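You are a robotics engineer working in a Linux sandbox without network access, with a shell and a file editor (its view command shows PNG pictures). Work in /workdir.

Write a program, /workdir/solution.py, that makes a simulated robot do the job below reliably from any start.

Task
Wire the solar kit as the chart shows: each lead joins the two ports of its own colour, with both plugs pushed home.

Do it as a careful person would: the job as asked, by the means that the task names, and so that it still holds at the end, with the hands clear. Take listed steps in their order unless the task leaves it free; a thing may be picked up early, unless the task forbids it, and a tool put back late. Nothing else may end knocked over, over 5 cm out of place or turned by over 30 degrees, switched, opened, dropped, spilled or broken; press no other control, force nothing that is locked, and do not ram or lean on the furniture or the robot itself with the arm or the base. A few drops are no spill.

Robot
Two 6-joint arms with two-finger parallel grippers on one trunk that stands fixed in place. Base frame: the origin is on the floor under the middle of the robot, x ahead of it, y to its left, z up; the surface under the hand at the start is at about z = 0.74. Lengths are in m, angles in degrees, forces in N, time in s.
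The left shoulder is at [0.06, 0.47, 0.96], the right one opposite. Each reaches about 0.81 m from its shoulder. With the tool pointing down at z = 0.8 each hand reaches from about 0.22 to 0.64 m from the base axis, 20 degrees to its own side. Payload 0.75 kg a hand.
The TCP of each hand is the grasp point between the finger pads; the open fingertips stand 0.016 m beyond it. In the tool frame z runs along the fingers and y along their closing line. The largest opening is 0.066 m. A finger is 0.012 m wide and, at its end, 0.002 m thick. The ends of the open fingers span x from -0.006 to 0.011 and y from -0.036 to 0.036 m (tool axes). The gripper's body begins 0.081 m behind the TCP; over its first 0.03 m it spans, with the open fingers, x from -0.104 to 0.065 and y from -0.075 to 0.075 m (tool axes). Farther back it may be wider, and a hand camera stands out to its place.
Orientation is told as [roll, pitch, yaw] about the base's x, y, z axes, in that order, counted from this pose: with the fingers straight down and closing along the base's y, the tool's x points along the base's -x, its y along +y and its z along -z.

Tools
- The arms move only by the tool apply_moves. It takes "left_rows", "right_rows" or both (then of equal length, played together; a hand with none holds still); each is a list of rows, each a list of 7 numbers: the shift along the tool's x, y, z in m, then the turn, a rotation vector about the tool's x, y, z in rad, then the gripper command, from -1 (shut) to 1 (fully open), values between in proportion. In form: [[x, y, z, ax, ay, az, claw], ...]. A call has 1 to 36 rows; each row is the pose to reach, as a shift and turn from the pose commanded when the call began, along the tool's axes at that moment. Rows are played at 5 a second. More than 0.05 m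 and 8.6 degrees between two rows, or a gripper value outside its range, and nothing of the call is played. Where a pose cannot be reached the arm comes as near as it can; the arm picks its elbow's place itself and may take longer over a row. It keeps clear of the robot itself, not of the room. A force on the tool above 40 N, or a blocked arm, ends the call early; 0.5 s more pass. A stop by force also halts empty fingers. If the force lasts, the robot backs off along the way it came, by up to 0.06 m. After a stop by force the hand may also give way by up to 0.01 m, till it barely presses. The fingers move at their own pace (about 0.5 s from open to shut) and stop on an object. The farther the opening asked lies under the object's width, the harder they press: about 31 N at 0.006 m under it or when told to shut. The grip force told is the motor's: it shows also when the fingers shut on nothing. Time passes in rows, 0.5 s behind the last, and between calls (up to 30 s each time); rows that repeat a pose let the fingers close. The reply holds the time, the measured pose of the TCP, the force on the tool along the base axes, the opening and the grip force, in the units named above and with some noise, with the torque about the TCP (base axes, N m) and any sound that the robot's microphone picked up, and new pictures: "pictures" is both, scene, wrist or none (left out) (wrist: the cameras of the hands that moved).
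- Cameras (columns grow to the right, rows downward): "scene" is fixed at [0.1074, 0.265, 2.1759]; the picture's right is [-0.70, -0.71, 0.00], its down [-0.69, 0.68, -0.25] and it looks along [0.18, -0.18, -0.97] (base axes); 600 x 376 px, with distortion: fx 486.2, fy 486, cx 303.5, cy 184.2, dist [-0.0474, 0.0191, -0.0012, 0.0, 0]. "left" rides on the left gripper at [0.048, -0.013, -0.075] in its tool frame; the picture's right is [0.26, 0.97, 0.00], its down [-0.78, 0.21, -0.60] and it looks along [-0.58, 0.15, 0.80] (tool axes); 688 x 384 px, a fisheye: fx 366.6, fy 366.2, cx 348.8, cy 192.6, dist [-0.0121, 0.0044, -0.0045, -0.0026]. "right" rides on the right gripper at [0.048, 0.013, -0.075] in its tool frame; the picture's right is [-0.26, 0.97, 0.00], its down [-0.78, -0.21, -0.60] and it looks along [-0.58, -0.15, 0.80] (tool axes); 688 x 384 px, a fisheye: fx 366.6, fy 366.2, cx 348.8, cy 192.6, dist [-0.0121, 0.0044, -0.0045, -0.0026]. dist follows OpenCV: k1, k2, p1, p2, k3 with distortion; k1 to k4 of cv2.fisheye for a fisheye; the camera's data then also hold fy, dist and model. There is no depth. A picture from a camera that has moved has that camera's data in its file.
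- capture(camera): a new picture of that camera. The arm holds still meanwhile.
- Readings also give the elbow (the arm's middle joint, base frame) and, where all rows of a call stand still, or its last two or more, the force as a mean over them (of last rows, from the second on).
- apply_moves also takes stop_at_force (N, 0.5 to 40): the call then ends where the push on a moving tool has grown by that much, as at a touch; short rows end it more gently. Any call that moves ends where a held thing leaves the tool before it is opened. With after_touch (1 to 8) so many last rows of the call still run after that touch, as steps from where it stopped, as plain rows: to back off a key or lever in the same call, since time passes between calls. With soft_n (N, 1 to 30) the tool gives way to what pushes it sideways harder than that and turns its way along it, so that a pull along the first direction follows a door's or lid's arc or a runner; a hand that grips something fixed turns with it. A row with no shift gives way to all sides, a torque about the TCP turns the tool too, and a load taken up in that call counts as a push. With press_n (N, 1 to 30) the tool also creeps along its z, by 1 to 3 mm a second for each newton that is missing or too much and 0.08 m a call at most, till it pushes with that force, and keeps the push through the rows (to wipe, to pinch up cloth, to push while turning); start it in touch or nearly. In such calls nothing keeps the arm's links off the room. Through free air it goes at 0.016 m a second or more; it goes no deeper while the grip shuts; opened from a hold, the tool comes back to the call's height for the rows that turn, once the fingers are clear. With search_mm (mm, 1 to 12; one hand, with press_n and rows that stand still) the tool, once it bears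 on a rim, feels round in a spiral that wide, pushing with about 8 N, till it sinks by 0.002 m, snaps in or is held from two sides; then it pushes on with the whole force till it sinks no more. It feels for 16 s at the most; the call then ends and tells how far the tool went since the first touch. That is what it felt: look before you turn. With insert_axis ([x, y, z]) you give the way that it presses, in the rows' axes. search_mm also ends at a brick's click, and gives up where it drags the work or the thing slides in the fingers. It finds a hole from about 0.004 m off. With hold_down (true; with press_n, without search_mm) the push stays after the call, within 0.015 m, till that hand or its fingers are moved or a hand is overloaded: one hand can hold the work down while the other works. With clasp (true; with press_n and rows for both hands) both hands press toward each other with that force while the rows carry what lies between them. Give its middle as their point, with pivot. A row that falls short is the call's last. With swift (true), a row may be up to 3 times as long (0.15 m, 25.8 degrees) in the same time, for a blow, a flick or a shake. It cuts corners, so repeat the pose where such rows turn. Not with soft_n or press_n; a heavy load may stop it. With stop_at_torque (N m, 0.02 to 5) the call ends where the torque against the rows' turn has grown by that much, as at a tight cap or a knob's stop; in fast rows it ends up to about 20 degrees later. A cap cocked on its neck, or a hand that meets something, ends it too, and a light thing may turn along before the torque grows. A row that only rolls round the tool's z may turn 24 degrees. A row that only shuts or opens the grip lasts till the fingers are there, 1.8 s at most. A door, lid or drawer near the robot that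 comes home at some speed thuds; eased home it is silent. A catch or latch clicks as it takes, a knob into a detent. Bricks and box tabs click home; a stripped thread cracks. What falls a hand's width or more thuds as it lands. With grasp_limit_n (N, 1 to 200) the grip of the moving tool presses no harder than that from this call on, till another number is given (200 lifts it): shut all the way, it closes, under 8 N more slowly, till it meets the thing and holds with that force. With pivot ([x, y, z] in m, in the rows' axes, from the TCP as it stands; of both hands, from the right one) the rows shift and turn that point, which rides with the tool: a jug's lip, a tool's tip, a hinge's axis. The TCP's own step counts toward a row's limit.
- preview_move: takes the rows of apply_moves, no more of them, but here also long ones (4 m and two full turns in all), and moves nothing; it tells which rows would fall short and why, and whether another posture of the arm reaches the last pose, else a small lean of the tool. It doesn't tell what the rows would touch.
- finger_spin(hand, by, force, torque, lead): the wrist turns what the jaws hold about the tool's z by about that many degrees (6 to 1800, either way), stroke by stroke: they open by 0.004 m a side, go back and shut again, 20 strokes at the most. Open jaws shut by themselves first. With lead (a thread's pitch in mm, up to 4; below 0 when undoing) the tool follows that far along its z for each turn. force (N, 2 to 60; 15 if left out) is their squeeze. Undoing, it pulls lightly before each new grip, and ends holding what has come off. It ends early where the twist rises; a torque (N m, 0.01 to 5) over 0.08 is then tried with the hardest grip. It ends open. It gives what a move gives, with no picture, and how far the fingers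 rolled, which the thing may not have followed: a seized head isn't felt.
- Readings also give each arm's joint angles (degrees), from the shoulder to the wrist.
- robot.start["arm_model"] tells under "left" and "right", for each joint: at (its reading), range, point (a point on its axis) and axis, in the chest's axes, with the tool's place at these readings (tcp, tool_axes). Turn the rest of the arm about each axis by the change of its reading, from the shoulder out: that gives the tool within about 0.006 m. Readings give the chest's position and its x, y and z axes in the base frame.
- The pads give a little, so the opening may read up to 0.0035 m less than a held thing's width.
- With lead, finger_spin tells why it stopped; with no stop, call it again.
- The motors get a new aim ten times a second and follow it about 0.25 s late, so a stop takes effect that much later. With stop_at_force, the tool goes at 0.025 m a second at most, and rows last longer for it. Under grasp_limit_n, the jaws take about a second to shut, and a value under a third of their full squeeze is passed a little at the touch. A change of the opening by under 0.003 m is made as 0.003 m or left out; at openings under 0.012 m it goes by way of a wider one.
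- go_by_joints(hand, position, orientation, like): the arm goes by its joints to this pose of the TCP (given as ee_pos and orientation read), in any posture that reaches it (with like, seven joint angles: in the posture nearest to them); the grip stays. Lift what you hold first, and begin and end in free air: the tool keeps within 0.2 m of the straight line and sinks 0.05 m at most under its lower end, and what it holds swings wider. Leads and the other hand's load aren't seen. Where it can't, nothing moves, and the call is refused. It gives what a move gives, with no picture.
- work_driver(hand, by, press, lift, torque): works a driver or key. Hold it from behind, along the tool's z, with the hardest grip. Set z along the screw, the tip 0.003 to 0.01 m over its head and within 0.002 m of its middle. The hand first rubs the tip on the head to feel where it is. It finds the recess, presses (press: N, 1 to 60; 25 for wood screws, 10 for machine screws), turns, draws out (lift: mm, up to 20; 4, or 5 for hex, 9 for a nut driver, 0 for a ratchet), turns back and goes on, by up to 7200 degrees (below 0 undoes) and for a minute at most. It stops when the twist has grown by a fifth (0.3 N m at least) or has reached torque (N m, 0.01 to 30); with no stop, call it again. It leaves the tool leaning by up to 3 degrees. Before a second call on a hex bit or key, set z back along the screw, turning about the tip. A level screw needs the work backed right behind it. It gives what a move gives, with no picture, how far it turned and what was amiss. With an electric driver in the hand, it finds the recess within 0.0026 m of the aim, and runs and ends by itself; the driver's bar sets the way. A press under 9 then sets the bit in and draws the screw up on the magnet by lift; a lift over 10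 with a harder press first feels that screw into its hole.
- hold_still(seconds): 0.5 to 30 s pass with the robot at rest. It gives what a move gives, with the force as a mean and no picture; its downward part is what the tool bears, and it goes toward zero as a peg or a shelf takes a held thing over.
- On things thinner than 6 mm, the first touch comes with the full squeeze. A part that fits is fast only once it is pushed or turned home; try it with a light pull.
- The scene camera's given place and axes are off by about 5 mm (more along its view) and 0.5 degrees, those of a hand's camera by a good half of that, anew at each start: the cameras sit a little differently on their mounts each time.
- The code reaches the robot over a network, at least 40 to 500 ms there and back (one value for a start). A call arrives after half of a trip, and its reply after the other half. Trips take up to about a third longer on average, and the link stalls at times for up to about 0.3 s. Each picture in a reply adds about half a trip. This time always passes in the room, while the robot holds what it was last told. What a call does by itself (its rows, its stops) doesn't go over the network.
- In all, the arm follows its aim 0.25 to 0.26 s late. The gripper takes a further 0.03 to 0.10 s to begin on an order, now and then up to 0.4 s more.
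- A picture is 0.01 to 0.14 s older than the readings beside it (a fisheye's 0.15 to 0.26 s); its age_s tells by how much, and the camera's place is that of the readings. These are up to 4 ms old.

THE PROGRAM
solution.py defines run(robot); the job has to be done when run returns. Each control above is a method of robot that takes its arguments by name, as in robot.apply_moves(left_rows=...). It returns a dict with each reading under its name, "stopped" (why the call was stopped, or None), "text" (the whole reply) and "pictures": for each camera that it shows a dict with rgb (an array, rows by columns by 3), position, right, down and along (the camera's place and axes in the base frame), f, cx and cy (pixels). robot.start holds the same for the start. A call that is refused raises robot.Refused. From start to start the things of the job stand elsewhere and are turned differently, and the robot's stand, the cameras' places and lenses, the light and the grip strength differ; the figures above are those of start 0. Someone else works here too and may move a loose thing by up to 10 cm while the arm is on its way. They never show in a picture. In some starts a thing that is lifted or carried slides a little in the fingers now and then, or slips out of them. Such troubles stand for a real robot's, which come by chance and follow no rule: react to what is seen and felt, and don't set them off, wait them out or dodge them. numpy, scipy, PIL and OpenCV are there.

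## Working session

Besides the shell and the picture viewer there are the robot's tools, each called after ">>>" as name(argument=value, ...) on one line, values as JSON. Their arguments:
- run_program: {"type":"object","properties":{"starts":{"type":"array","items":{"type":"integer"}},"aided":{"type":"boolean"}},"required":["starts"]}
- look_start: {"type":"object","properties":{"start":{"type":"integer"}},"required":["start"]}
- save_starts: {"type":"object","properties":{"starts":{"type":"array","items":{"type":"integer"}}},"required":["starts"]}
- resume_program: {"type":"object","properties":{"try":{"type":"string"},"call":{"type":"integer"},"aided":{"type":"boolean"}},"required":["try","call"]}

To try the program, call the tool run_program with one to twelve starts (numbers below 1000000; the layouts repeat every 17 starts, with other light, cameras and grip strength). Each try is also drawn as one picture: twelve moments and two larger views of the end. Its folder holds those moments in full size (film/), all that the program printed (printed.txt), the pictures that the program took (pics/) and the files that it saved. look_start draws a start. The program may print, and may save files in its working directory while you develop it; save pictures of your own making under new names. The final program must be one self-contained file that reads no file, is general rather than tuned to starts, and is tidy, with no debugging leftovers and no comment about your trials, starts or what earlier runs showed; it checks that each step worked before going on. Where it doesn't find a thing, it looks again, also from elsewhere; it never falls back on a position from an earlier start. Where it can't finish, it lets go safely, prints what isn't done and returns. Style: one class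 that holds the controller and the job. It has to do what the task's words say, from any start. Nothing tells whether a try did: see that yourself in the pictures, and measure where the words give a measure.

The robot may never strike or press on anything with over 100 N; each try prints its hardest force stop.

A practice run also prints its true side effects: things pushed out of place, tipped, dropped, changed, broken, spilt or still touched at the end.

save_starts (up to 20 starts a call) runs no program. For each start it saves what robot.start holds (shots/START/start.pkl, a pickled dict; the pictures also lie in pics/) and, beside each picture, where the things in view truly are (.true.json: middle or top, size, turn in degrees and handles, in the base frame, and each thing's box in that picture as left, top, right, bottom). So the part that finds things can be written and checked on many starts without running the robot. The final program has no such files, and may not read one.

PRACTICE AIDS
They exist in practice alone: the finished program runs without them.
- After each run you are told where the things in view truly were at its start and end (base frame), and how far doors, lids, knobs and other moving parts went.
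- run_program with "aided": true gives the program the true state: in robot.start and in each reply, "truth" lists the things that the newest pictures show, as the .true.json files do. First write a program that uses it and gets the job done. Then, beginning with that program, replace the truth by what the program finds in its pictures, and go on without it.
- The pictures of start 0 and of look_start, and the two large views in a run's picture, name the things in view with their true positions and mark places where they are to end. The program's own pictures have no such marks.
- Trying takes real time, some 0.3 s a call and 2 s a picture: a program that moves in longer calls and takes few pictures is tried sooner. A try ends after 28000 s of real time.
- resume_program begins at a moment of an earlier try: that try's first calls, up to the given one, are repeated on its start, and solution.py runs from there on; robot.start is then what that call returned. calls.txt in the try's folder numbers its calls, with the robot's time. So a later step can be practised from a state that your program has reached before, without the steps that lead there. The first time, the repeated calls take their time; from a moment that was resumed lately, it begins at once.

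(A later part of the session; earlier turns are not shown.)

```bash
cd /workdir && cat src/b_robot.py
```

```text
class SolarKitWiring:
    """Controller for both arms, and the job."""

    def __init__(self, robot):
        self.robot = robot
        self.reading = robot.start
        chest = np.array(robot.start["chest position"])
        self.arm = {hand: read_arm(robot.start["arm_model"][hand], chest) for hand in HANDS}
        self.errors = {hand: np.zeros(12) for hand in HANDS}
        self.aim = {hand: self.read_pose(hand) for hand in HANDS}
        self.goal = dict(self.aim)
        self.lag = {hand: np.zeros(6) for hand in HANDS}
        self.opening = {hand: FULL_OPENING for hand in HANDS}
        self.face = np.eye(4)
        self.middle = 0.0
        self.ports = []
        self.loose = []
        self.held = {}
        self.snapped = False
        self.sightings = []

    # ------------------------------------------------------------ where the hands are

    def joints(self, hand):
        return np.radians(self.reading[hand + "_joint angles"])[JOINTS]

    def read_pose(self, hand):
        angles, place = self.reading[hand + "_orientation"], self.reading[hand + "_ee_pos"]
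        return turned(*angles, at=place) @ FINGERS_DOWN

    def correction(self, hand, angles, errors=None):
        """The motion from a hand's pose as the motors read it to its true pose."""
        offsets = (self.errors[hand] if errors is None else errors)[:6]
        arm = self.arm[hand]
        return links(arm, angles + offsets)[-1] @ np.linalg.inv(links(arm, angles)[-1])

    def pose(self, hand):
        return self.correction(hand, self.joints(hand)) @ self.read_pose(hand)

    def posture(self, hand, poses):
        """Joint readings for a true tool pose, or a stack of them."""
        return solve_joints(self.arm[hand], poses) - self.errors[hand][:6]

    def margin(self, hand, poses):
        """Degrees that the joints have to spare at these poses; below zero where one is barred."""
        corners = np.einsum("...ij,kj->...ki", poses, GRIPPER_CORNERS)[..., :3]
        depth, along, _ = np.moveaxis(carried(inverse(self.face), corners), -1, 0)
        tall = np.abs(along - self.middle) > CONTROLLER_HALF_WIDTH
        floor = np.select([tall & (depth > 0.014), tall & (depth > -0.002), depth > -0.004,
                           corners[..., 0] < STAND_FRONT], OBSTACLE_TOPS, TABLE + 0.02)
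        margin = joint_margin(self.arm[hand], self.posture(hand, poses))
        return np.where((corners[..., 2] > floor).all(-1), margin, -180)

    def margin_along(self, hand, first, last):
        """The same for straight strokes, on which the wrist must not swing round."""
        swing = np.abs(self.posture(hand, first) - self.posture(hand, last)).max(-1)
        margin = np.minimum(self.margin(hand, first), self.margin(hand, last))
        return np.where(swing < 1.0, margin, -180)

    def reachable(self, hand, poses):
        return [pose for pose in poses if not np.isnan(self.posture(hand, pose)).any()]

    # ------------------------------------------------------------ moving

    def path(self, hand, goals, pace):
        """Commands through the goals: straight where the joints allow, turning by the joints."""
        arm, pose = self.arm[hand], self.aim[hand]
        angles = solve_joints(arm, pose)
        if not np.abs(angles - self.joints(hand)).max() < 0.5:
            angles = self.joints(hand)
        commands = []
        for goal in goals:
            end = self.posture(hand, goal)
            if np.isnan(end).any():
                raise Trouble(f"the {hand} hand cannot reach {np.round(goal[:3, 3], 3)}")
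            target = nudged(inverse(self.correction(hand, end)) @ goal, self.lag[hand])
            first, last = gap(pose, tool_at(arm, angles)), gap(target, tool_at(arm, end))

            def poses(count, straight):
                shares = np.linspace(0, 1, count + 1)
                stack = np.array([nudged(tool_at(arm, angles + share * (end - angles)),
                                         first + share * (last - first)) for share in shares])
                if straight:
                    stack[:, :3, 3] = np.linspace(pose[:3, 3], target[:3, 3], count + 1)
                return stack

            straight = joint_margin(arm, solve_joints(arm, poses(20, True)[2:-2])).min() > 0
            fine = poses(20, straight)
            steps = 20 * np.array([gap(*pair) for pair in zip(fine[1:], fine)])
            shift, turn = np.linalg.norm(steps.reshape(-1, 2, 3), axis=2).max(0)
            count = int(1 + max(shift / pace, turn / 0.135, np.abs(end - angles).max() / 0.16))
            commands += list(poses(count, straight)[1:])
            pose, angles = target, end
        return commands

    def play(self, commands, **options):
        """One call of apply_moves. Tells whether all of its rows were played."""
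        rows = {}
        for hand, poses in commands.items():
            claw = float(np.clip(2 * self.opening[hand] / FULL_OPENING - 1, -1, 1))
            steps = [gap(inverse(self.aim[hand]) @ pose, np.eye(4)) for pose in poses]
            rows[hand + "_rows"] = [step.tolist() + [claw] for step in steps]
        try:
            self.reading = self.robot.apply_moves(**rows, **options)
        except self.robot.Refused as refusal:
            raise Trouble(f"a move was refused: {refusal}") from None
        self.snapped |= "snap" in self.reading["text"]
        whole = not self.reading["stopped"] and "out of reach" not in self.reading["text"]
        for hand in HANDS:
            if not whole:
                self.aim[hand] = self.read_pose(hand)
            elif hand in commands:
                self.aim[hand] = commands[hand][-1]
        return whole

    def move(self, goals, pace=0.035, rest=0, **options):
        """Take the hands through their lists of true poses. Tells whether they got through."""
        commands = {hand: self.path(hand, poses, pace) or [self.aim[hand]]
                    for hand, poses in goals.items()}
        count = max(map(len, commands.values())) + rest
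        for hand, poses in commands.items():
            poses += poses[-1:] * (count - len(poses))
            self.goal[hand] = goals[hand][-1] if goals[hand] else self.goal[hand]
        for first in range(0, count, 36):
            if not self.play({hand: poses[first:first + 36] for hand, poses in commands.items()},
                             **options):
                return False
        return True

    def settle(self, hand, share=1.0):
        """Learn how far the arm rests from its goal, so that the next move makes up for it."""
        miss = gap(self.goal[hand], self.pose(hand))
        self.lag[hand] = np.clip(self.lag[hand] + share * miss, -MOST_LAG, MOST_LAG)

    def stroke(self, hand, *goals, pace=0.012):
        if not self.move({hand: list(goals)}, pace, rest=1):
            raise Trouble(f"the {hand} hand was stopped on its way")

    def set_fingers(self, hand, opening):
        self.opening[hand] = opening
        self.move({hand: []}, rest=2)

    # ------------------------------------------------------------ looking and calibrating

    def look(self, hand, at_ports=False):
        """A new picture of a hand's camera; one of the ports also refines the calibration."""
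        view = self.take_in(hand, self.robot.capture(camera=hand)["pictures"][hand])
        if at_ports and self.note_rings(view):
            self.calibrate()
            view.pose = self.camera(hand, view.joints, view.read, self.errors[hand])
        return view

    def take_in(self, hand, picture):
        read = np.eye(4)
        axes = np.array([picture["right"], picture["down"], picture["along"]]).T
        read[:3, :3], read[:3, 3] = Rotation.from_matrix(axes).as_matrix(), picture["position"]
        view = Record(hand=hand, rgb=np.asarray(picture["rgb"], np.float32), read=read,
                      joints=self.joints(hand), lens=np.r_[np.flip(picture["dist"]), 1.0],
                      focal=np.array([picture["f"], picture["fy"]]),
                      middle=np.array([picture["cx"], picture["cy"]]))
        view.smooth, view.likeness = cv2.GaussianBlur(view.rgb, (0, 0), 0.7), {}
        view.labels = lead_pixels(view.smooth)
        view.pose = self.camera(hand, view.joints, read, self.errors[hand])
        return view

    def camera(self, hand, angles, read, errors):
        return self.correction(hand, angles, errors) @ read @ frame(errors[6:9], errors[9:])

    def note_rings(self, view):
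        """Match the rings in a picture with the ports, adding ports not seen before."""
        count = len(self.sightings)
        for ring in find_rings(view, self.face):
            depth, along, height = carried(inverse(self.face), ring.place)
            known = len(self.sightings) > 20
            if abs(ring.place[2] - TABLE - PORT_HEIGHT) > 0.035 or ring.place[0] > 0.7 or (
                    known and np.hypot(depth, height) > 0.025):
                continue
            colour = colour_name(ring.rgb)
            same = [port for port in self.ports
                    if port.colour == colour and abs(port.along - along) < 0.06]
            if not same:
                same = [Record(colour=colour, along=along, index=len(self.ports), seen=0,
                               roll=0, grip=None, home=False)]
                self.ports += same
            same[0].seen += 1
            self.sightings.append(Record(
                hand=view.hand, joints=view.joints, read=view.read, port=same[0].index,
                colour=colour, rgb=ring.rgb, ray=ring.ray @ view.pose[:3, :3],
                range=np.linalg.norm(ring.place - view.pose[:3, 3])))
        return len(self.sightings) > count

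    def calibrate(self):
        """Fit joint offsets, camera mounts and the row of ports to all sightings of rings."""
        spread = np.r_[np.radians([1.5, 1, 1, 2, 3, 3]), [0.003] * 3, np.radians([0.35] * 3)]
        stacks = {}
        for hand in HANDS:
            seen = [vars(s) for s in self.sightings if s.hand == hand]
            if seen:
                stacks[hand] = Record(**{key: np.array([s[key] for s in seen]) for key in seen[0]})

        def unpack(values):
            errors = dict(zip(HANDS, values[:24].reshape(2, 12)))
            return errors, frame((values[24], 0, values[25]), (0, 0, values[26])), values[27:]

        def misfit(values):
            errors, face, along = unpack(values)
            parts = [(values[25:26] - TABLE - PORT_HEIGHT) / 0.0005, values[26:27] / 0.2]
            parts += [errors[hand] / spread for hand in HANDS]
            for hand, seen in stacks.items():
                eyes = self.camera(hand, seen.joints, seen.read, errors[hand])
                offset = face[:3, 3] + np.outer(along[seen.port], face[:3, 1]) - eyes[:, :3, 3]
                local = np.einsum("nij,ni->nj", eyes[:, :3, :3], offset)
                parts += [(unit(local) - seen.ray).ravel() / 0.002,
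                          (np.linalg.norm(local, axis=1) / seen.range - 1) / 0.03]
            return np.concatenate(parts)

        start = np.r_[self.errors["left"], self.errors["right"], self.face[0, 3] or 0.55,
                      TABLE + PORT_HEIGHT, np.radians(heading(self.face)),
                      [port.along for port in self.ports]]
        fit = least_squares(misfit, start, loss="soft_l1", f_scale=2.0, x_scale=0.01, max_nfev=12)
        self.errors, self.face, along = unpack(fit.x)
        for port, place in zip(self.ports, along):
            port.along = place
```

```bash
cd /workdir && cat src/b_zjob.py
```

```text
    def survey_kit(self):
        """Look at the ports from many sides, which calibrates both arms, till all are known."""
        routes = {"left": STATIONS, "right": STATIONS[:1] + STATIONS[:0:-1]}
        for aside in (0.0, 0.025, -0.015):
            for stations in zip(*routes.values()):
                self.move({hand: [hand_pose((x, SIDE[hand] * (y + aside), z), lean,
                                            SIDE[hand] * yaw, SIDE[hand] * roll)]
                           for hand, (x, y, z, lean, yaw, roll) in zip(HANDS, stations)}, rest=2)
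                for hand in HANDS:
                    self.look(hand, at_ports=True)
            sure = [port for colour in COLOURS for port in self.ports_of(colour) if port.seen > 1]
            if len(sure) == 2 * len(COLOURS):
                break
        if len(sure) < len(COLOURS):
            raise Trouble("the kit's ports were not found")
        self.middle = np.median([port.along for port in sure])

    def ports_of(self, colour):
        """The two ports of a colour, from left to right."""
        ports = sorted((port for port in self.ports if port.colour == colour),
                       key=lambda port: -port.seen)
        return sorted(ports[:2], key=lambda port: -port.along)

    def home(self, port, roll=None):
        """The pose of a plug that is pushed home in a port."""
        return self.face @ turned(port.roll if roll is None else roll, at=(-BODY[0], port.along, 0))

    # ------------------------------------------------------------ getting about

    def travel(self, hand, *goals):
        """Up, across and down to the goals, with the other hand out of the way."""
        other = HANDS[hand == "left"]
        if SIDE[hand] * (goals[-1][1, 3] - self.goal[other][1, 3]) < 0.38:
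            self.park(other)
        self.lag[hand] = np.zeros(6)
        start = self.pose(hand)
        route = [shifted(start, z=-0.04)] if start[2, 3] < TABLE + 0.04 else []
        for pose in (route[0] if route else start).copy(), goals[0].copy():
            pose[0, 3] = min(pose[0, 3], self.face[0, 3] - 0.06)
            pose[2, 3] = max(pose[2, 3], TRAVEL_HEIGHT)
            route.append(pose)
        self.stroke(hand, *self.reachable(hand, route), *goals,
                    pace=0.027 if hand in self.held else 0.042)

    def park(self, hand):
        self.travel(hand, hand_pose((0.35, SIDE[hand] * 0.44, 0.92), 0))

    # ------------------------------------------------------------ finding plugs

    def scan(self, place, slant=0.0):
        """Look down on a place on the table and note the plugs that lie there."""
        options = []
        for hand, yaw, back in product(HANDS, (0, -20, 20, -40, 40), (0.07, 0.10, 0.04)):
            pose = shifted(hand_pose((*place[:2], LYING), 0, yaw), back, -SIDE[hand] * 0.02, -0.17)
            pose[0, 3] = np.clip(pose[0, 3], 0.26, self.face[0, 3] - 0.1)
            cost = distance(pose, self.goal[hand]) + abs(yaw - slant) / 100 + 8 * abs(back - 0.07)
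            options.append((self.margin(hand, pose) < 3, cost, hand, pose))
        *_, hand, pose = min(options, key=lambda option: option[:2])
        self.opening[hand] = FULL_OPENING
        self.travel(hand, pose)
        view = self.look(hand)
        seated = [Record(colour=port.colour, pose=self.home(port))
                  for port in self.ports if port.grip]
        view.plugs = find_plugs(view, self.face[0, 3], seated)
        for plug in view.plugs:
            plug.aside = np.linalg.norm(plug.pose[:2, 3] - place[:2])
        self.loose = view.plugs + [
            old for old in self.loose
            if all(new.colour != old.colour or distance(new.pose, old.pose) > 0.03
                   for new in view.plugs)]
        return view

    def find(self, colour):
        """The loose plugs of a colour as they lie now; the second may stay hidden."""
        filled = [port for port in self.ports_of(colour) if port.grip]
        wanted = 2 - len(filled)
        known = [plug for plug in self.loose if plug.colour == colour][:wanted]
        hints = [plug.pose[:2, 3] for plug in known]
        if hints and np.ptp(hints, axis=0).max() < 0.12:
            hints = [np.mean(hints, 0)]
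        likely = np.mean(hints, 0) if hints else np.array([0.42, filled[0].along if filled else 0])
        elsewhere = [np.array([0.42, y]) for y in np.arange(-0.48, 0.5, 0.12)
                     if all(abs(y - port.along) < LEAD_REACH + 0.08 for port in filled)]
        elsewhere.sort(key=lambda place: np.linalg.norm(place - likely))
        looks = [(place, 0) for place in hints + elsewhere[:3]]
        looks += [(place, slant) for place in hints for slant in (-40, 40)]
        looks += [(place, 0) for place in elsewhere[3:]]
        looks += [(place - (0.1, 0), 40 * np.sign(place[1])) for place in elsewhere]
        found = []
        for count, (place, slant) in enumerate(looks, 1):
            plugs = [plug for plug in self.scan(place, slant).plugs if plug.colour == colour]
            if plugs and min(plug.aside for plug in plugs) > 0.07:
                place = max(plugs, key=lambda plug: plug.score).pose[:2, 3]
                plugs = [plug for plug in self.scan(place, slant).plugs if plug.colour == colour]
            found += [plug for plug in plugs if (plug.aside < 0.07 or plug.score > 0.75)
                      and all(distance(plug.pose, other.pose) > 0.012 for other in found)]
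            if len(found) >= wanted or (found and count > len(hints)):
                found = sorted(found, key=lambda plug: -plug.score)[:wanted]
                known.sort(key=lambda plug: -distance(plug.pose, found[0].pose))
                self.loose = (found + known)[:wanted] + [
                    plug for plug in self.loose if plug.colour != colour]
                return found
        raise Trouble(f"no loose {colour} plug was found")

    def shut_in(self, plug):
        """Whether the kit or a seated plug leaves the fingers no room at a lying plug."""
        behind = shifted(plug.pose, -0.02)[:2, 3]
        return carried(inverse(self.face), plug.pose[:3, 3])[0] > -0.018 or any(
            np.linalg.norm(shifted(self.home(port), -0.02)[:2, 3] - behind) < 0.035
            for port in self.ports if port.grip)

    # ------------------------------------------------------------ planning

    def grip(self, hand, poses, lean, turn=0, twist=0, tilt=0):
        """A way to grip plugs at these poses, and its worth. A plug gripped askew lines up."""
        hold, askew = hand_pose(GRIP_POINT, lean, turn), turned(tilt, 0, twist)
        grasp = poses @ askew @ hold
        margin = self.margin_along(hand, shifted(grasp, z=-0.05), grasp)
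        cost = 0.15 * abs(lean - 44) + turn / 60 + 0.4 * abs(twist) + 0.5 * abs(tilt)
        return Record(hand=hand, hold=hold, askew=askew, opening=NARROW_OPENING + 0.0004 * abs(twist),
                      worth=np.where(margin > 2, np.minimum(margin, 10) - cost, -np.inf))

    def roll_for(self, hand, hold, port):
        """The roll about the pin that suits the arm best at a port, and its worth."""
        rolls = np.arange(-30, 31, 10)
        homes = np.array([self.home(port, roll) for roll in rolls])
        margin = self.margin_along(hand, shifted(homes, -0.075) @ hold, homes @ hold)
        pushing = joint_margin(self.arm[hand], self.posture(hand, shifted(homes, 0.015) @ hold))
        margin = np.minimum(margin, pushing)
        worth = np.where(margin > 3, np.minimum(margin, 12) - 0.15 * np.abs(rolls), -np.inf)
        return rolls[worth.argmax()], worth.max()

    def direct_grips(self, poses, port):
        """Grips with which plugs at these poses can go straight into the port."""
        options = []
        for hand, lean in product(HANDS, LEANS):
            _, onward = self.roll_for(hand, hand_pose(GRIP_POINT, lean - 2), port)
            for twist in (0, -9, 9) if onward > -np.inf else ():
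                options.append(self.grip(hand, poses, lean, twist=twist))
                options[-1].worth += onward
        return options

    def direct_grip(self, plug, port):
        best = max(self.direct_grips(plug.pose, port), key=lambda grip: grip.worth)
        return best if best.worth > -np.inf else None

    # ------------------------------------------------------------ handling a plug

    def close_on(self, hand, plug, hold, askew=np.eye(4)):
        """Bring the open fingers down along their own line and grip the plug by its sides."""
        for back in (0.026, 0.010, 0):
            self.stroke(hand, shifted(plug.pose @ askew @ hold, z=-back))
            self.settle(hand, 0.6)
        self.set_fingers(hand, 0.0)
        if self.reading[hand + "_opening"] < 0.003:
            raise Trouble(f"the fingers missed the {plug.colour} plug")
        self.held[hand] = Record(colour=plug.colour, hold=hold.copy())
        self.held[hand].hold[[0, 2], 3] = (inverse(plug.pose) @ self.pose(hand))[[0, 2], 3]
        return 0.0115 < self.reading[hand + "_opening"] < 0.0145

    def pick(self, plug, grip):
        """Look at a lying plug from close by and grip it."""
        hand = grip.hand
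        above = turned(yaw=heading(plug.pose), at=plug.pose[:3, 3]) @ grip.askew @ grip.hold
        self.opening[hand] = grip.opening
        self.travel(hand, *self.reachable(hand, [shifted(above, z=-0.09)]), shifted(above, z=-0.05))
        self.settle(hand)
        seen = best_fit(self.look(hand), plug.colour, plug.pose, DOUBT_LYING,
                        propped(plug.pose, plug.eye), DOUBT_PROPPED)
        if seen.score < 0.5:
            raise Trouble(f"the {plug.colour} plug is not where it was")
        seen.pose = turned(yaw=heading(seen.pose), at=seen.pose[:3, 3])
        seen.pose[2, 3] = max(seen.pose[2, 3], LYING)
        square = self.close_on(hand, seen, grip.hold, grip.askew)
        self.loose = [other for other in self.loose if other is not plug]
        if not square:
            raise Trouble(f"the {plug.colour} plug is not squarely in the fingers")

    def held_pose(self, hand):
        return self.pose(hand) @ inverse(self.held[hand].hold)

    def measure_hold(self, hand, at_ports=False):
        """Look how the plug sits in the fingers."""
        held = self.held[hand]
        if self.reading[hand + "_opening"] < 0.008:
            raise Trouble(f"the {held.colour} plug has slipped out")
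        view = self.look(hand, at_ports)
        slid = [self.held_pose(hand) @ turned(pitch=pitch, at=(x, 0, 0))
                for x, pitch in product((-0.006, 0, 0.006), (-20, 0, 20))]
        plug = best_fit(view, held.colour, self.held_pose(hand), DOUBT_HELD, slid, DOUBT_HELD)
        if plug.score < 0.5:
            raise Trouble(f"the {held.colour} plug has slipped")
        held.hold = inverse(plug.pose) @ self.pose(hand)

    def let_go(self, hand):
        """Open the fingers and draw them back along their own line."""
        self.set_fingers(hand, NARROW_OPENING)
        self.held.pop(hand, None)
        away = [shifted(self.pose(hand), z=-0.055), raised(self.pose(hand), 0.04)]
        self.move({hand: self.reachable(hand, away)[:1]}, pace=0.015, rest=1)

    def lay_down(self, hand, spot):
        held = self.held[hand]
        self.travel(hand, raised(spot, 0.04) @ held.hold)
        self.settle(hand)
        self.measure_hold(hand)
        self.stroke(hand, raised(spot, 0.015) @ held.hold)
        self.settle(hand, 0.6)
        self.stroke(hand, raised(spot, 0.001) @ held.hold)
        self.let_go(hand)
        self.loose.insert(0, Record(colour=held.colour, pose=spot))

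    def give_up(self, hand):
        """Set down what a hand holds a little farther from the kit, and open the fingers."""
        if hand in self.held:
            pose, lowered = self.pose(hand), self.pose(hand)
            places = np.arange(0.3, self.face[0, 3] - 0.09, 0.02)
            for x in places[np.abs(places - pose[0, 3] + 0.06).argsort()]:
                lowered[[0, 2], 3] = x, LYING + GRIP_POINT[2] + 0.008
                route = [raised(lowered, 0.025), lowered]
                if self.margin_along(hand, *route) > 0 and self.reading[hand + "_opening"] > 0.002:
                    self.move({hand: route}, pace=0.012, rest=1)
                    break
            self.loose.insert(0, Record(colour=self.held[hand].colour, pose=self.held_pose(hand)))
        if self.opening[hand] < NARROW_OPENING:
            self.let_go(hand)

    def tow(self, hand, mate, far):
        """Carry the held plug as near to y = far as it goes, so that its cord draws its mate."""
        start = self.held_pose(hand)[1, 3]
        spots = np.array([turned(yaw=yaw, at=(x, y, TRAVEL_HEIGHT))
                          for y in np.linspace(np.clip(far, -TOW_LIMIT, TOW_LIMIT), start, 30)
                          for yaw in np.sign(far - start) * np.array([0, 30, 60])
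                          for x in (0.37, 0.42, 0.33)])
        spot = spots[(self.margin(hand, spots @ self.held[hand].hold) > 5).argmax()]
        self.travel(hand, spot @ self.held[hand].hold)
        slack = LEAD_REACH - distance(spot, mate.pose)
        if slack < 0:
            mate.pose = nudged(mate.pose, slack * unit((mate.pose - spot)[:3, 3]) * (1, 1, 0))

    # ------------------------------------------------------------ pushing a plug home

    def pin_at(self, hand, port):
        """How far the held pin is short of home, and how far across the port's axis."""
        x, *across = carried(inverse(self.home(port)) @ self.held_pose(hand), PIN_TIP) - PIN_TIP
        return -x, np.array(across)

    def holding(self, hand, port, short, across=(0, 0)):
        """The tool's pose that holds the plug there."""
        return shifted(self.home(port), -short, *across) @ self.held[hand].hold

    def press(self, hand, port, short, across, force):
        """Push along the pin, by aiming each soft joint as far on as that force bends it."""
        arm, (ahead, aside) = self.arm[hand], self.face[:3, :2].T
        angles = solve_joints(arm, self.holding(hand, port, short, across))
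        lever = levers(arm, angles, carried(self.held_pose(hand), PIN_TIP))
        waist = force * lever[0] @ ahead
        excess = waist - np.clip(waist, -MOST_WAIST_TORQUE, MOST_WAIST_TORQUE)
        load = force * ahead - aside * excess / (lever[0] @ aside)
        return self.move({hand: [tool_at(arm, angles + lever @ load / JOINT_STIFFNESS)]}, 0.008, 1)

    def line_up(self, hand, port, aim):
        """Bring the pin into the port's mouth in ever shorter strokes."""
        for count, (short, share) in enumerate(APPROACH + 2 * APPROACH[-1:], 1):
            self.stroke(hand, self.holding(hand, port, short, aim), pace=0.009)
            self.settle(hand, share)
            short, across = self.pin_at(hand, port)
            if count >= len(APPROACH) and np.linalg.norm(across - aim) < 0.0013:
                break
        if short > 2 * PIN_DEPTH or np.linalg.norm(across - aim) > 0.003:
            raise Trouble(f"something holds the {port.colour} plug back")
        self.stroke(hand, self.holding(hand, port, PIN_DEPTH - 0.001, aim))

    def push(self, hand, port, aim, patience):
        """Push ever harder till the plug snaps in. A pin on the rim gets only so much force.

        The push tends to tip the plug's rear up, so the hand is held down against that."""
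        self.snapped, start = False, None
        short, across = self.pin_at(hand, port)
        for force in PUSH_FORCES:
            steer = aim + (across - aim) * (0.5, -0.5) - (0, 0.0005)
            free = self.press(hand, port, short - 0.001, steer, force)
            before, (short, across) = short, self.pin_at(hand, port)
            start = short if start is None else start
            on_rim = force >= patience and short > max(PIN_DEPTH - 0.003, start - 0.002)
            bound = before - short < 0.0004 and np.linalg.norm(self.reading[hand + "_force"]) > 34
            if self.snapped or not free or on_rim or bound or across[1] - aim[1] > 0.003:
                break
        self.press(hand, port, short, across, 0)
        return self.snapped

    def is_started(self, hand, port):
        """Whether the held plug is so far and so straight in the port that it stays there."""
        if self.pin_at(hand, port)[0] > PIN_DEPTH / 2:
            return False
        self.measure_hold(hand)
        slope = (inverse(self.home(port)) @ self.held_pose(hand))[2, 0]
        return self.pin_at(hand, port)[0] < PIN_DEPTH - 0.002 and abs(slope) < 0.11

    def draw_out(self, hand, port):
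        """Pull the held plug back, ever harder, till its pin is clear of the port."""
        for force in PULL_FORCES:
            self.press(hand, port, self.pin_at(hand, port)[0] + 0.003, (0, 0), -force)
            if self.reading[hand + "_opening"] < 0.008:
                break
            if self.pin_at(hand, port)[0] > 2 * PIN_DEPTH:
                port.grip, port.home = None, False
                return self.stroke(hand, self.holding(hand, port, 0.05), pace=0.015)
        self.leave(hand, port, port.home)
        raise Trouble(f"the {port.colour} plug would not come out")

    def insert(self, hand, port):
        """Line the held plug up with the port and push it in; after a miss, try beside it."""
        held, misses = self.held[hand], []
        port.roll, _ = self.roll_for(hand, held.hold, port)
        for patience in (16, 16, 20, 20, 26, 26):
            self.travel(hand, raised(self.holding(hand, port, 0.09), 0.03),
                        self.holding(hand, port, 0.075))
            self.settle(hand)
            self.measure_hold(hand, at_ports=True)
            port.roll, worth = self.roll_for(hand, held.hold, port)
            if worth == -np.inf or not -0.005 < carried(held.hold, FINGERTIP)[0] < BODY[0]:
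                raise Trouble(f"the {held.colour} plug sits badly in the fingers")
            aim = next_aim(misses)
            self.line_up(hand, port, aim)
            misses.append(self.pin_at(hand, port)[1])
            snapped = self.push(hand, port, aim, patience)
            if snapped or self.is_started(hand, port):
                return self.leave(hand, port, snapped)
            self.draw_out(hand, port)
        raise Trouble(f"the {held.colour} plug did not find its hole")

    def leave(self, hand, port, home):
        """Let go of a plug in its port, and see that it stays."""
        port.grip = Record(hand=hand, hold=hand_pose(GRIP_POINT, lean_of(self.held[hand].hold)))
        port.home = home
        self.let_go(hand)
        self.check(port)

    def check(self, port):
        """Look whether a plug is in the port, and how deep; in doubt, look from farther off."""
        hand, home, fits = port.grip.hand, self.home(port), []
        while True:
            view = self.look(hand)
            fits.append(best_fit(view, port.colour, home, DOUBT_SEATED, [shifted(home, -0.005)],
                                 DOUBT_SEATED))
            bare = any(np.linalg.norm(ring.place - carried(home, (BODY[0], 0, 0))) < 0.015
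                       for ring in find_rings(view, self.face))
            if bare or fits[-1].score > 0.5 or len(fits) > 1:
                break
            self.stroke(hand, raised(self.pose(hand), 0.04))
        plug = max(fits, key=lambda fit: fit.score)
        if bare or plug.score < 0.33:
            self.loose.insert(0, Record(colour=port.colour, pose=shifted(home, -0.04)))
            port.grip, port.home = None, False
            raise Trouble(f"a {port.colour} plug has come out")
        short = -(inverse(home) @ plug.pose)[0, 3]
        port.home &= short < 0.003 or plug.score < 0.5
        return Record(colour=port.colour, pose=shifted(home, -np.clip(short, 0, PIN_DEPTH)))

    def inspect(self, port):
        """Go to a seated plug and look at it."""
        hand, grasp = port.grip.hand, self.home(port) @ port.grip.hold
        self.opening[hand] = NARROW_OPENING
        self.travel(hand, *self.reachable(hand, [shifted(grasp, z=-0.09)]), shifted(grasp, z=-0.055))
        self.settle(hand)
        return self.check(port)

    def take_seated(self, port):
        """Grip a plug that is in its port."""
        hand = port.grip.hand
        if not self.close_on(hand, self.inspect(port), port.grip.hold):
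            self.let_go(hand)
            raise Trouble(f"a cord is in the way of the {port.colour} plug")
        return hand

    def push_again(self, port):
        """A plug that is gripped askew binds in its port; a new grip frees it."""
        hand = self.take_seated(port)
        if self.push(hand, port, np.zeros(2), 20):
            return self.leave(hand, port, True)
        self.draw_out(hand, port)
        self.insert(hand, port)

    # ------------------------------------------------------------ the job

    def relay(self, plug, mate, port):
        """Lay a plug on a free spot from which a hand can take it to its port."""
        spots = np.array([turned(yaw=yaw, at=(x, y, LYING)) for yaw in (-40, -20, 0, 20, 40)
                          for x in np.arange(0.32, self.face[0, 3] - 0.08, 0.02)
                          for y in np.arange(*np.sort([-0.1, 0.3] * np.sign([port.along])), 0.015)])
        for other in self.ports_of(plug.colour):
            if other.grip:
                away = np.linalg.norm((spots - self.home(other))[:, :3, 3], axis=1)
                spots = spots[away < LEAD_REACH - 0.04]
        onward = -25 * np.abs(spots[:, 1, 3] - port.along)
        for swing, least in ((0, -np.inf), (25 * np.sign(port.along), -8)):
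            grips = self.direct_grips(spots @ turned(yaw=swing), port)
            onward += np.max([grip.worth for grip in grips], 0).clip(least) / 2
        ways = []
        for hand, lean, turn in product(HANDS, (44, 35, 26, 13, 0), (0, 180)):
            grip = max((self.grip(hand, plug.pose, lean, turn, twist, tilt)
                        for twist, tilt in product((0, -9, 9), (0, -25, 25))),
                       key=lambda grip: grip.worth)
            if grip.worth > -np.inf:
                margin = self.margin_along(hand, raised(spots @ grip.hold, 0.04), spots @ grip.hold)
                ways.append((grip, grip.worth + onward + np.where(margin > 2, margin, -np.inf).clip(max=10)))
        worth = np.array([worth for _, worth in ways])
        if not np.isfinite(worth).any():
            raise Trouble(f"no hand can take the {plug.colour} plug")
        middle = np.median(spots[worth.max(0) > worth.max() - 6, 1, 3])
        worth -= 150 * clutter(self.scan(np.array([0.39, middle])), spots)
        worth -= 300 * (np.abs(spots[:, 1, 3] - middle) - 0.09).clip(0)
        way, spot = np.unravel_index(worth.argmax(), worth.shape)
        grip, spot = ways[way][0], spots[spot]
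        self.pick(plug, grip)
        if mate and distance(mate.pose, spot) > LEAD_REACH - 0.1:
            self.tow(grip.hand, mate, 0.2 * np.sign(port.along))
        self.lay_down(grip.hand, spot)

    def mate_of(self, colour, plug=None):
        """The other loose plug of a lead, where it was last seen."""
        return next((other for other in self.loose if other.colour == colour and other is not plug),
                    None)

    def free_lead(self, port):
        """Unplug a lead again, to draw its other plug into the open by the cord."""
        hand = self.take_seated(port)
        self.draw_out(hand, port)
        mate = self.mate_of(port.colour) or Record(pose=self.home(port))
        self.tow(hand, mate, SIDE[hand] * (TOW_LIMIT if SIDE[hand] * mate.pose[1, 3] < 0.16 else -0.2))
        self.insert(hand, port)

    def advance(self, colour, troubles):
        """Take one plug of a lead to its port, or nearer to it. The farther port comes first."""
        ports = [port for port in self.ports_of(colour) if not port.home]
        for port in ports:
            if port.grip:
                return self.push_again(port)
        if len(ports) == 1 and troubles % 3 == 2:
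            return self.free_lead(next(port for port in self.ports_of(colour) if port.home))
        plugs = self.find(colour)
        middle = np.mean([plug.pose[1, 3] for plug in self.loose if plug.colour == colour])
        ports.sort(key=lambda port: -abs(port.along - middle))
        if middle * ports[-1].along > 0 and abs(ports[0].along - middle) > LEAD_REACH - 0.13:
            ports.reverse()
        port, *other = ports
        plugs.sort(key=lambda plug: plug.crowding - 0.2 * bool(self.direct_grip(plug, port))
                   + abs(plug.pose[1, 3] - port.along) / 2, reverse=troubles % 2 == 1)
        plug = min(plugs, key=self.shut_in)
        if self.shut_in(plug) and troubles < 2:
            raise Trouble(f"the {colour} plug lies too near the kit")
        grip, mate = self.direct_grip(plug, port), self.mate_of(colour, plug)
        if not grip:
            return self.relay(plug, mate, port)
        self.pick(plug, grip)
        if mate and other:
            side = SIDE[grip.hand]
            way = side * (other[0].along - mate.pose[1, 3])
            if way > 0.15 or way > 0 and not self.direct_grip(mate, other[0]):
                self.tow(grip.hand, mate, other[0].along + side * LEAD_REACH)
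        self.insert(grip.hand, port)

    def attempt(self, step, *arguments):
        """Do a step, and free the hands if it goes wrong. Tells whether it went well."""
        try:
            step(*arguments)
        except Trouble as trouble:
            print(trouble)
            for hand in HANDS:
                self.give_up(hand)
            return False
        return True

    def is_wired(self, colour):
        return sum(port.home for port in self.ports_of(colour)) == 2

    def wire(self, colour):
        troubles = 0
        for _ in range(9):
            if self.is_wired(colour):
                break
            before = sum(port.home for port in self.ports)
            freeing = troubles % 3 == 2
            troubles += not self.attempt(self.advance, colour, troubles) or freeing
            if sum(port.home for port in self.ports) > before:
                troubles = 0

    def way(self, colour):
        """How far a lead lies from its ports."""
        places = [plug.pose[1, 3] for plug in self.loose if plug.colour == colour] or [1.0]
        return abs(np.median(places) - np.mean([port.along for port in self.ports_of(colour)]))

    def wire_all(self, order):
        """Wire the leads, look at every plug again, and go back to what is left."""
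        for _ in range(3):
            for colour in order:
                self.wire(colour)
            for port in sorted(self.ports, key=lambda port: port.along):
                if port.grip:
                    self.attempt(self.inspect, port)
            if all(map(self.is_wired, order)):
                break

    def run(self):
        if self.attempt(self.survey_kit):
            for y in (0.0, 0.2, 0.4, -0.2, -0.4):
                self.attempt(self.scan, np.array([0.42, y]))
            # Leads that stay near their place come first: wired, they cannot be dragged along.
            self.wire_all(sorted((colour for colour in COLOURS if len(self.ports_of(colour)) == 2),
                                 key=self.way))
            for hand in HANDS:
                self.attempt(self.park, hand)
        left = [colour for colour in COLOURS if not self.is_wired(colour)]
        print("Not wired: " + ", ".join(left) if left else "All leads are wired.")


def run(robot):
    SolarKitWiring(robot).run()
```

```bash
cd /workdir && cat src/z_dev.py; cat build.sh; ls dev runs | head -100; cat dev/env.py
```

```text
# ======================= development wrapper
import pickle as _pickle, time as _time, traceback as _tb, sys as _sys, os as _os
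np.set_printoptions(linewidth=220,suppress=True,precision=1)
_LOG=dict(calls=[],views=[],fits=[],events=[])
_print=print; _files={}
def _file(name,mode):
    if name not in _files: _files[name]=open(name,mode)
    return _files[name]
def print(*a): _print(*a,file=_file('log.txt','w'),flush=True)
class _Abort(Exception): pass
class _Robot:
    def __init__(s,r): s.r=r; s.start=r.start; s.Refused=r.Refused; s.n=0; s.truth=[]
    def __getattr__(s,name):
        f=getattr(s.r,name)
        def call(**k):
            try: rep=f(**k)
            finally: s.n+=1
            s.truth=rep.get('truth',[])
            _LOG['calls'].append((name,k,{'n':s.n,**{a:b for a,b in rep.items() if a!='pictures'}}))
            if name=='capture':
                p=rep['pictures'][k['camera']]
                f2=_file('pics.pkl','wb'); _LOG.setdefault('index',{})[s.n]=f2.tell()
                _pickle.dump(dict(p,rgb=cv2.imencode('.png',np.asarray(p['rgb'],np.uint8))[1],truth=s.truth),f2); f2.flush()
            return rep
        return call
def _say(w,*a): print('%3d %5.0f'%(w.robot.n,w.reading['t']),*a)
def _extra(r): return [l.replace('the force on the tool passed its limit at','force').split('(the read')[0].split('; the comm')[0][:90] for l in r['text'].split('\n') if not l.startswith(('left_','right_','t:','chest','left joints','right joints','stops so far','taken','truth'))] or ''
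def _wrap(name,before=None,after=None):
    if not hasattr(SolarKitWiring,name): return
    f=getattr(SolarKitWiring,name)
    def g(w,*a,**k):
        if before: before(w,*a,**k)
        r=f(w,*a,**k)
        if after: after(w,r,*a,**k)
        return r
    setattr(SolarKitWiring,name,g)
def _callers():
    f=_sys._getframe(2); out=[]
    while f:
        if not f.f_code.co_name.startswith(('_','<')) and f.f_code.co_name not in ('g','move','stroke'): out.append(f.f_code.co_name)
        f=f.f_back
    return out
def _state(w,hand):
    m=gap(w.goal[hand],w.pose(hand)); r=w.reading
    return '%s P%s miss%s F%s op %.1f'%(hand[0],(w.pose(hand)[:3,3]*1000).round(),m[:3]*1000,np.round(r[hand+'_force']),r[hand+'_opening']*1000)
def _view(w,v,hand,*a,**k):
    v.n=w.robot.n; v.tool=w.pose(hand)
    _LOG['views'].append({k:x for k,x in vars(v).items() if k in ('n','hand','pose','read','joints','lens','focal','middle','tool')})
    _LOG['views'][-1].update(caller=_callers()[0],face=w.face,seated=[(p.colour,w.home(p)) for p in w.ports if p.grip])
_wrap('look',after=_view)
def _moved(w,ok,goals,*a,**k):
    caller=_callers()[0]
    for hand in goals:
        if caller=='line_up' and hand in w.held:
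            s,c=w.pin_at(hand,w._port); w._trail.append('%.1f(%.1f,%.1f)'%(s*1000,*(c*1000)))
        if caller!='press' and (not ok or caller in _VERBOSE or _extra(w.reading)): _say(w,'    ',caller,_state(w,hand),_extra(w.reading))
_VERBOSE={'set_fingers'}
_wrap('move',after=_moved)
def _pressed(w,r,hand,port,short,across,force):
    s,c=w.pin_at(hand,port); t=w.reading['text']
    w._trail.append('F%d:%.1f(%.1f,%.1f)[%.0f]%s'%(force,s*1000,*(c*1000),np.linalg.norm(w.reading[hand+'_force']),_extra(w.reading)))
    if force==0: _say(w,'     push',' '.join(w._trail[3:] if w._trail[0][0]!='F' else w._trail)); w._trail=[]
_wrap('press',after=_pressed)
def _logfit(name):
    f=globals()[name]
    def g(view,colour,guess,doubt,*a,**k):
        r=f(view,colour,guess,doubt,*a,**k); caller=_sys._getframe(1).f_code.co_name
        if caller in ('best_fit','<genexpr>'): return r
        _LOG['fits'].append(dict(n=getattr(view,'n',None) or _W.robot.n,caller=caller,colour=colour,guess=guess,doubt=doubt,pose=r.pose,score=r.score))
        if caller!='find_plugs':
            d=gap(inverse(guess)@r.pose,np.eye(4)); print('%3d       '%_W.robot.n,'    fit',caller,colour,'%.2f'%r.score,d[:3]*1000,np.degrees(d[3:]),_true(r))
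        return r
    globals()[name]=g
_logfit('fit_plug'); _logfit('best_fit')
def _true(p):
    T=[t for t in _W.robot.truth if t['name']==p.colour+' plug']
    if not T: return ''
    t=min(T,key=lambda t:np.linalg.norm(t['centre']-p.pose[:3,3])); return 'true%s yaw%+.0f tilt%d'%(((t['centre']-p.pose[:3,3])*1000).round(),(t['yaw']-heading(p.pose))%180-90,t['tilt'])
_pp=lambda p:'%s(%.0f,%.0f,%.0f)%.2f/%.2f'%(p.colour[:3],p.pose[0,3]*1000,p.pose[1,3]*1000,heading(p.pose),p.score,getattr(p,'crowding',0))
_lean=lambda h:np.degrees(np.arctan2(h[0,2],-h[2,2]))
_wrap('scan',after=lambda w,v,place,*a,**k:_say(w,'  scan',v.hand[0],(np.array(place[:2])*1000).round(),' '.join(map(_pp,v.plugs))))
_wrap('pick',before=lambda w,p,g,*a,**k:_say(w,'PICK',g.hand,_pp(p),'lean %.0f askew %s at %.0f worth %.1f'%(_lean(g.hold),np.degrees(gap(g.askew,np.eye(4))[3:]).round(),g.hold[0,3]*1000,g.worth)))
def _ins(w,hand,port):
    w._port=port; w._trail=[]; _say(w,'INSERT',hand,port.colour,'%.0f'%(port.along*1000),'roll %.0f worth %.1f'%w.roll_for(hand,w.held[hand].hold,port))
_wrap('insert',before=_ins)
def _again(word):
    def f(w,port): w._port=port; w._trail=[]; _say(w,word,port.colour)
    return f
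_wrap('push_again',before=_again('AGAIN')); _wrap('free_lead',before=_again('FREE'))
def _drawn(w,*a): _say(w,'     DRAW',' '.join(w._trail)); w._trail=[]
_wrap('draw_out',after=_drawn)
_wrap('leave',after=lambda w,r,hand,port,*a:_say(w,'WIRED' if port.home else 'STARTED' if port.grip else 'EMPTY',port.colour))
def _order(w,order): w._order=order
_wrap('wire_all',before=_order)
def _held_picture(w,r,hand,port,*a):
    if r and _HELD_PICTURE:
        v=w.look(hand); _LOG['events'].append(dict(kind='snap',n=w.robot.n,hand=hand,colour=port.colour,home=w.home(port),tool=w.pose(hand),hold=w.held[hand].hold))
_HELD_PICTURE=False
_wrap('push',after=_held_picture)
_wrap('lay_down',before=lambda w,hand,s,*a:_say(w,'LAY',hand,s[:2,3]*1000,'%.0f'%heading(s)))
_wrap('tow',after=lambda w,r,hand,mate,far:_say(w,'TOW',hand,'%.0f'%(far*1000),w.held_pose(hand)[:3,3]*1000,'%.0f'%heading(w.held_pose(hand))))
def _cal(w,*a):
    _say(w,'CAL',len(w.sightings),w.face[:3,3]*1000,'%.2f'%heading(w.face),' '.join('%s%d/%d'%(p.colour[:3],round(float(p.along)*1000),p.seen) for p in sorted(w.ports,key=lambda p:-p.along)))
_wrap('survey_kit',after=_cal)
def _checkpoint(w,*a):
    if _SCENE: w.robot.capture(camera='scene')
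    _say(w,'== ADVANCE',*a); _pickle.dump({k:v for k,v in vars(w).items() if k not in ('robot','reading')},open('ck_%d.pkl'%w.robot.n,'wb'))
    w._steps=getattr(w,'_steps',0)+1
    if w._steps-1.5*sum(p.home for p in w.ports)>_PATIENCE: raise _Abort()
_SCENE=True; _PATIENCE=14
_wrap('advance',before=_checkpoint)
def run(robot):
    global _W
    t=_time.process_time(); print(_time.ctime()); _W=w=SolarKitWiring(_Robot(robot))
    if robot.start['t']>1:
        name=open('/workdir/dev/resume.txt').read().strip(); vars(w).update(_pickle.load(open(name,'rb'))); w._steps=1.5*sum(p.home for p in w.ports)
        w.robot.n=int(name.split('ck_')[1][:-4])
    try: globals().get('experiment',(lambda w:(w.wire_all(w._order),w.park('left'),w.park('right'))) if w.ports else SolarKitWiring.run)(w)
    except Exception: print(_tb.format_exc())
    _cal(w); print(_time.ctime(),'cpu %.0f'%(_time.process_time()-t),'wired',sum(p.home for p in w.ports))
    _print('wired',sum(p.home for p in w.ports),'t %.0f'%w.reading['t'],'steps',getattr(w,'_steps',0))
    w.robot.capture(camera='scene')
    _LOG['end']=dict(face=w.face,errors=w.errors,ports=[vars(p) for p in w.ports],sightings=[vars(s) for s in w.sightings])
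    _pickle.dump(_LOG,open('log.pkl','wb'))
#!/bin/sh
# usage: build.sh [extra files]   (no argument: the clean program)
cd /workdir && cat src/[ab]_*.py "$@" > solution.py && python -m py_compile solution.py && wc -l solution.py
dev:
a_head_v1.py
a_plug_v3.py
attempts.py
b_robot_v1.py
b_zjob_v1.py
b_zjob_v2.py
b_zjob_v3.py
ba.py
ba_003_start3.pkl
base.py
base2.py
brief.sh
cal3.py
colstat.pkl
colstat.py
colstat2.pkl
colstat2.py
dry.py
env.py
err3.pkl
errfit.py
fitdev.py
fric.py
kin.py
lib.py
m0.png
m1.png
m2.png
mask.png
mkstate.py
montage.py
o.png
o2.png
plugfit.py
resume.txt
rings.py
s0_left.png
s0_right.png
s0_scene.png
scans.py
scenes.py
sfm.py
sfm_003_start3.pkl
show.sh
sol.py
state.pkl
t.py
t1.py
t2.py
t_cal.py
truth.py
v.png
x1.py
x2.py
x3.py
x4.py
x_base.py
x_exp_v1.py

runs:
002_start3
003_start3
004_start3
005_start3
007_start3
008_start3
009_start3
010_start3
011_start3
012_start3
013_start11
013_start3
014_start0
014_start1
014_start2
014_start4
014_start5
014_start6
import sys,time,glob; sys.path.insert(0,'/workdir/dev')
from lib import *
exec(''.join(open(f).read() for f in sorted(glob.glob('/workdir/src/[ab]_*.py'))))
np.set_printoptions(suppress=True,precision=2,linewidth=220)
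class Fake:
    def __init__(s,i): s.start=load(i)
def raw_view(p,pose=None):
    read=np.eye(4); read[:3,:3]=Rotation.from_matrix(np.array([p['right'],p['down'],p['along']]).T).as_matrix(); read[:3,3]=p['position']
    v=Record(rgb=np.asarray(p['rgb'],np.float32),pose=read if pose is None else pose,lens=np.r_[np.flip(p['dist']),1.0],focal=np.array([p['f'],p['fy']]),middle=np.array([p['cx'],p['cy']]),likeness={})
    v.smooth=cv2.GaussianBlur(v.rgb,(0,0),0.7); v.labels=lead_pixels(v.smooth); return v
def overlay(im,view,fit,M=np.eye(3)[:2],col=(0,255,255),r=3):
    eye=carried(inverse(fit.pose),view.pose[:3,3]); pts,_=plug_outline(eye); uv=project(view,carried(fit.pose,pts))
    T=lambda p:tuple(np.round((M@np.r_[p,1])*4).astype(int))
    for p in uv: cv2.circle(im,T(p),r,col,-1,cv2.LINE_AA,2)
    cv2.circle(im,T(project(view,carried(fit.pose,(BODY[0]+PIN_LENGTH,0,0)))),10,(255,0,255),1,cv2.LINE_AA,2)
def draw(view,fit,size=300,text='',wide=0.033):
    c=project(view,fit.pose[:3,3]); span=wide/distance(fit.pose,view.pose)*view.focal[0]; k=size/2/span
    M=np.array([[-k,0,size/2+k*c[0]],[0,-k,size/2+k*c[1]]]); im=cv2.warpAffine(view.rgb,M,(size,size),flags=cv2.INTER_CUBIC).clip(0,255).astype(np.uint8)
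    overlay(im,view,fit,M); cv2.putText(im,'%s %.2f'%(text,fit.score),(4,14),0,0.45,(255,255,255),1,cv2.LINE_AA); return im
def label_image(view):
    pal=np.array(list(COLOURS.values())+[(0,0,0)],np.uint8); return np.where(np.isnan(view.labels)[...,None],60,pal[np.nan_to_num(view.labels).astype(int)]).astype(np.uint8)
class Run:
    def __init__(s,name):
        s.dir=sorted(glob.glob(f'/workdir/runs/{name}*'))[0]; s.log=pickle.load(open(s.dir+'/log.pkl','rb')); s.V={v['n']:v for v in s.log['views']}
    def pic(s,n):
        if 'pics' in s.log: p=dict(s.log['pics'][n])
        else:
            with open(s.dir+'/pics.pkl','rb') as f: f.seek(s.log['index'][n]); p=pickle.load(f)
        p['rgb']=cv2.imdecode(p['rgb'],1); return p
    def view(s,n):
        d=s.V[n]; v=raw_view(s.pic(n),d['pose']); v.__dict__.update(d); return v
    def scenes(s): return [n for n in s.log.get('pics') or s.log['index'] if n not in s.V]
    def fits(s,caller=None): return [Record(**f) for f in s.log['fits'] if caller is None or f['caller'] in caller]
    def text(s,n): return [c[2]['text'] for c in s.log['calls'] if c[2]['n']==n][0]
def tag(im,t):
    im=np.ascontiguousarray(im).astype(np.uint8); cv2.putText(im,str(t),(4,16),0,0.55,(0,255,255),1,cv2.LINE_AA); return im
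def top(view,x=(0.2,0.6),y=(-0.3,0.3),res=0.001,z=0.745):
    X,Y=np.meshgrid(np.arange(x[1],x[0],-res),np.arange(y[1],y[0],-res),indexing='ij')
    return sample(view.rgb,project(view,np.stack([X,Y,np.full_like(X,z)],-1))).clip(0,255).astype(np.uint8)
def states(R,start):
    w=SolarKitWiring(Fake(start)); out=[]
    for n,(name,k,rep) in enumerate(R.log['calls'],1):
        w.reading={**w.reading,**rep}
        if name!='apply_moves': continue
        whole=not rep['stopped'] and 'out of reach' not in rep['text']
        for hand in HANDS:
            rows=k.get(hand+'_rows')
            if not rows: continue
            w.aim[hand]=w.aim[hand]@frame(rows[-1][:3],rows[-1][3:6]) if whole else w.read_pose(hand)
            arm=w.arm[hand]; q=w.joints(hand); chain=np.array(links(arm,q)); tool=w.read_pose(hand)
            axes=np.einsum('nij,nj->ni',chain[:,:3,:3],arm.axes); pts=np.einsum('nij,nj->ni',chain[:,:3,:3],arm.points)+chain[:,:3,3]
            J=np.vstack([np.cross(axes,tool[:3,3]-pts).T,axes.T]); W=np.r_[rep[hand+'_force'],rep[hand+'_moment']]
            out.append(Record(n=n,hand=hand,whole=whole,q=q,J=J,W=W,tau=-J.T@W,dq=np.linalg.solve(J,gap(w.aim[hand],tool)),aim=w.aim[hand],tool=tool,rows=len(rows),text=rep['text']))
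    return out
```

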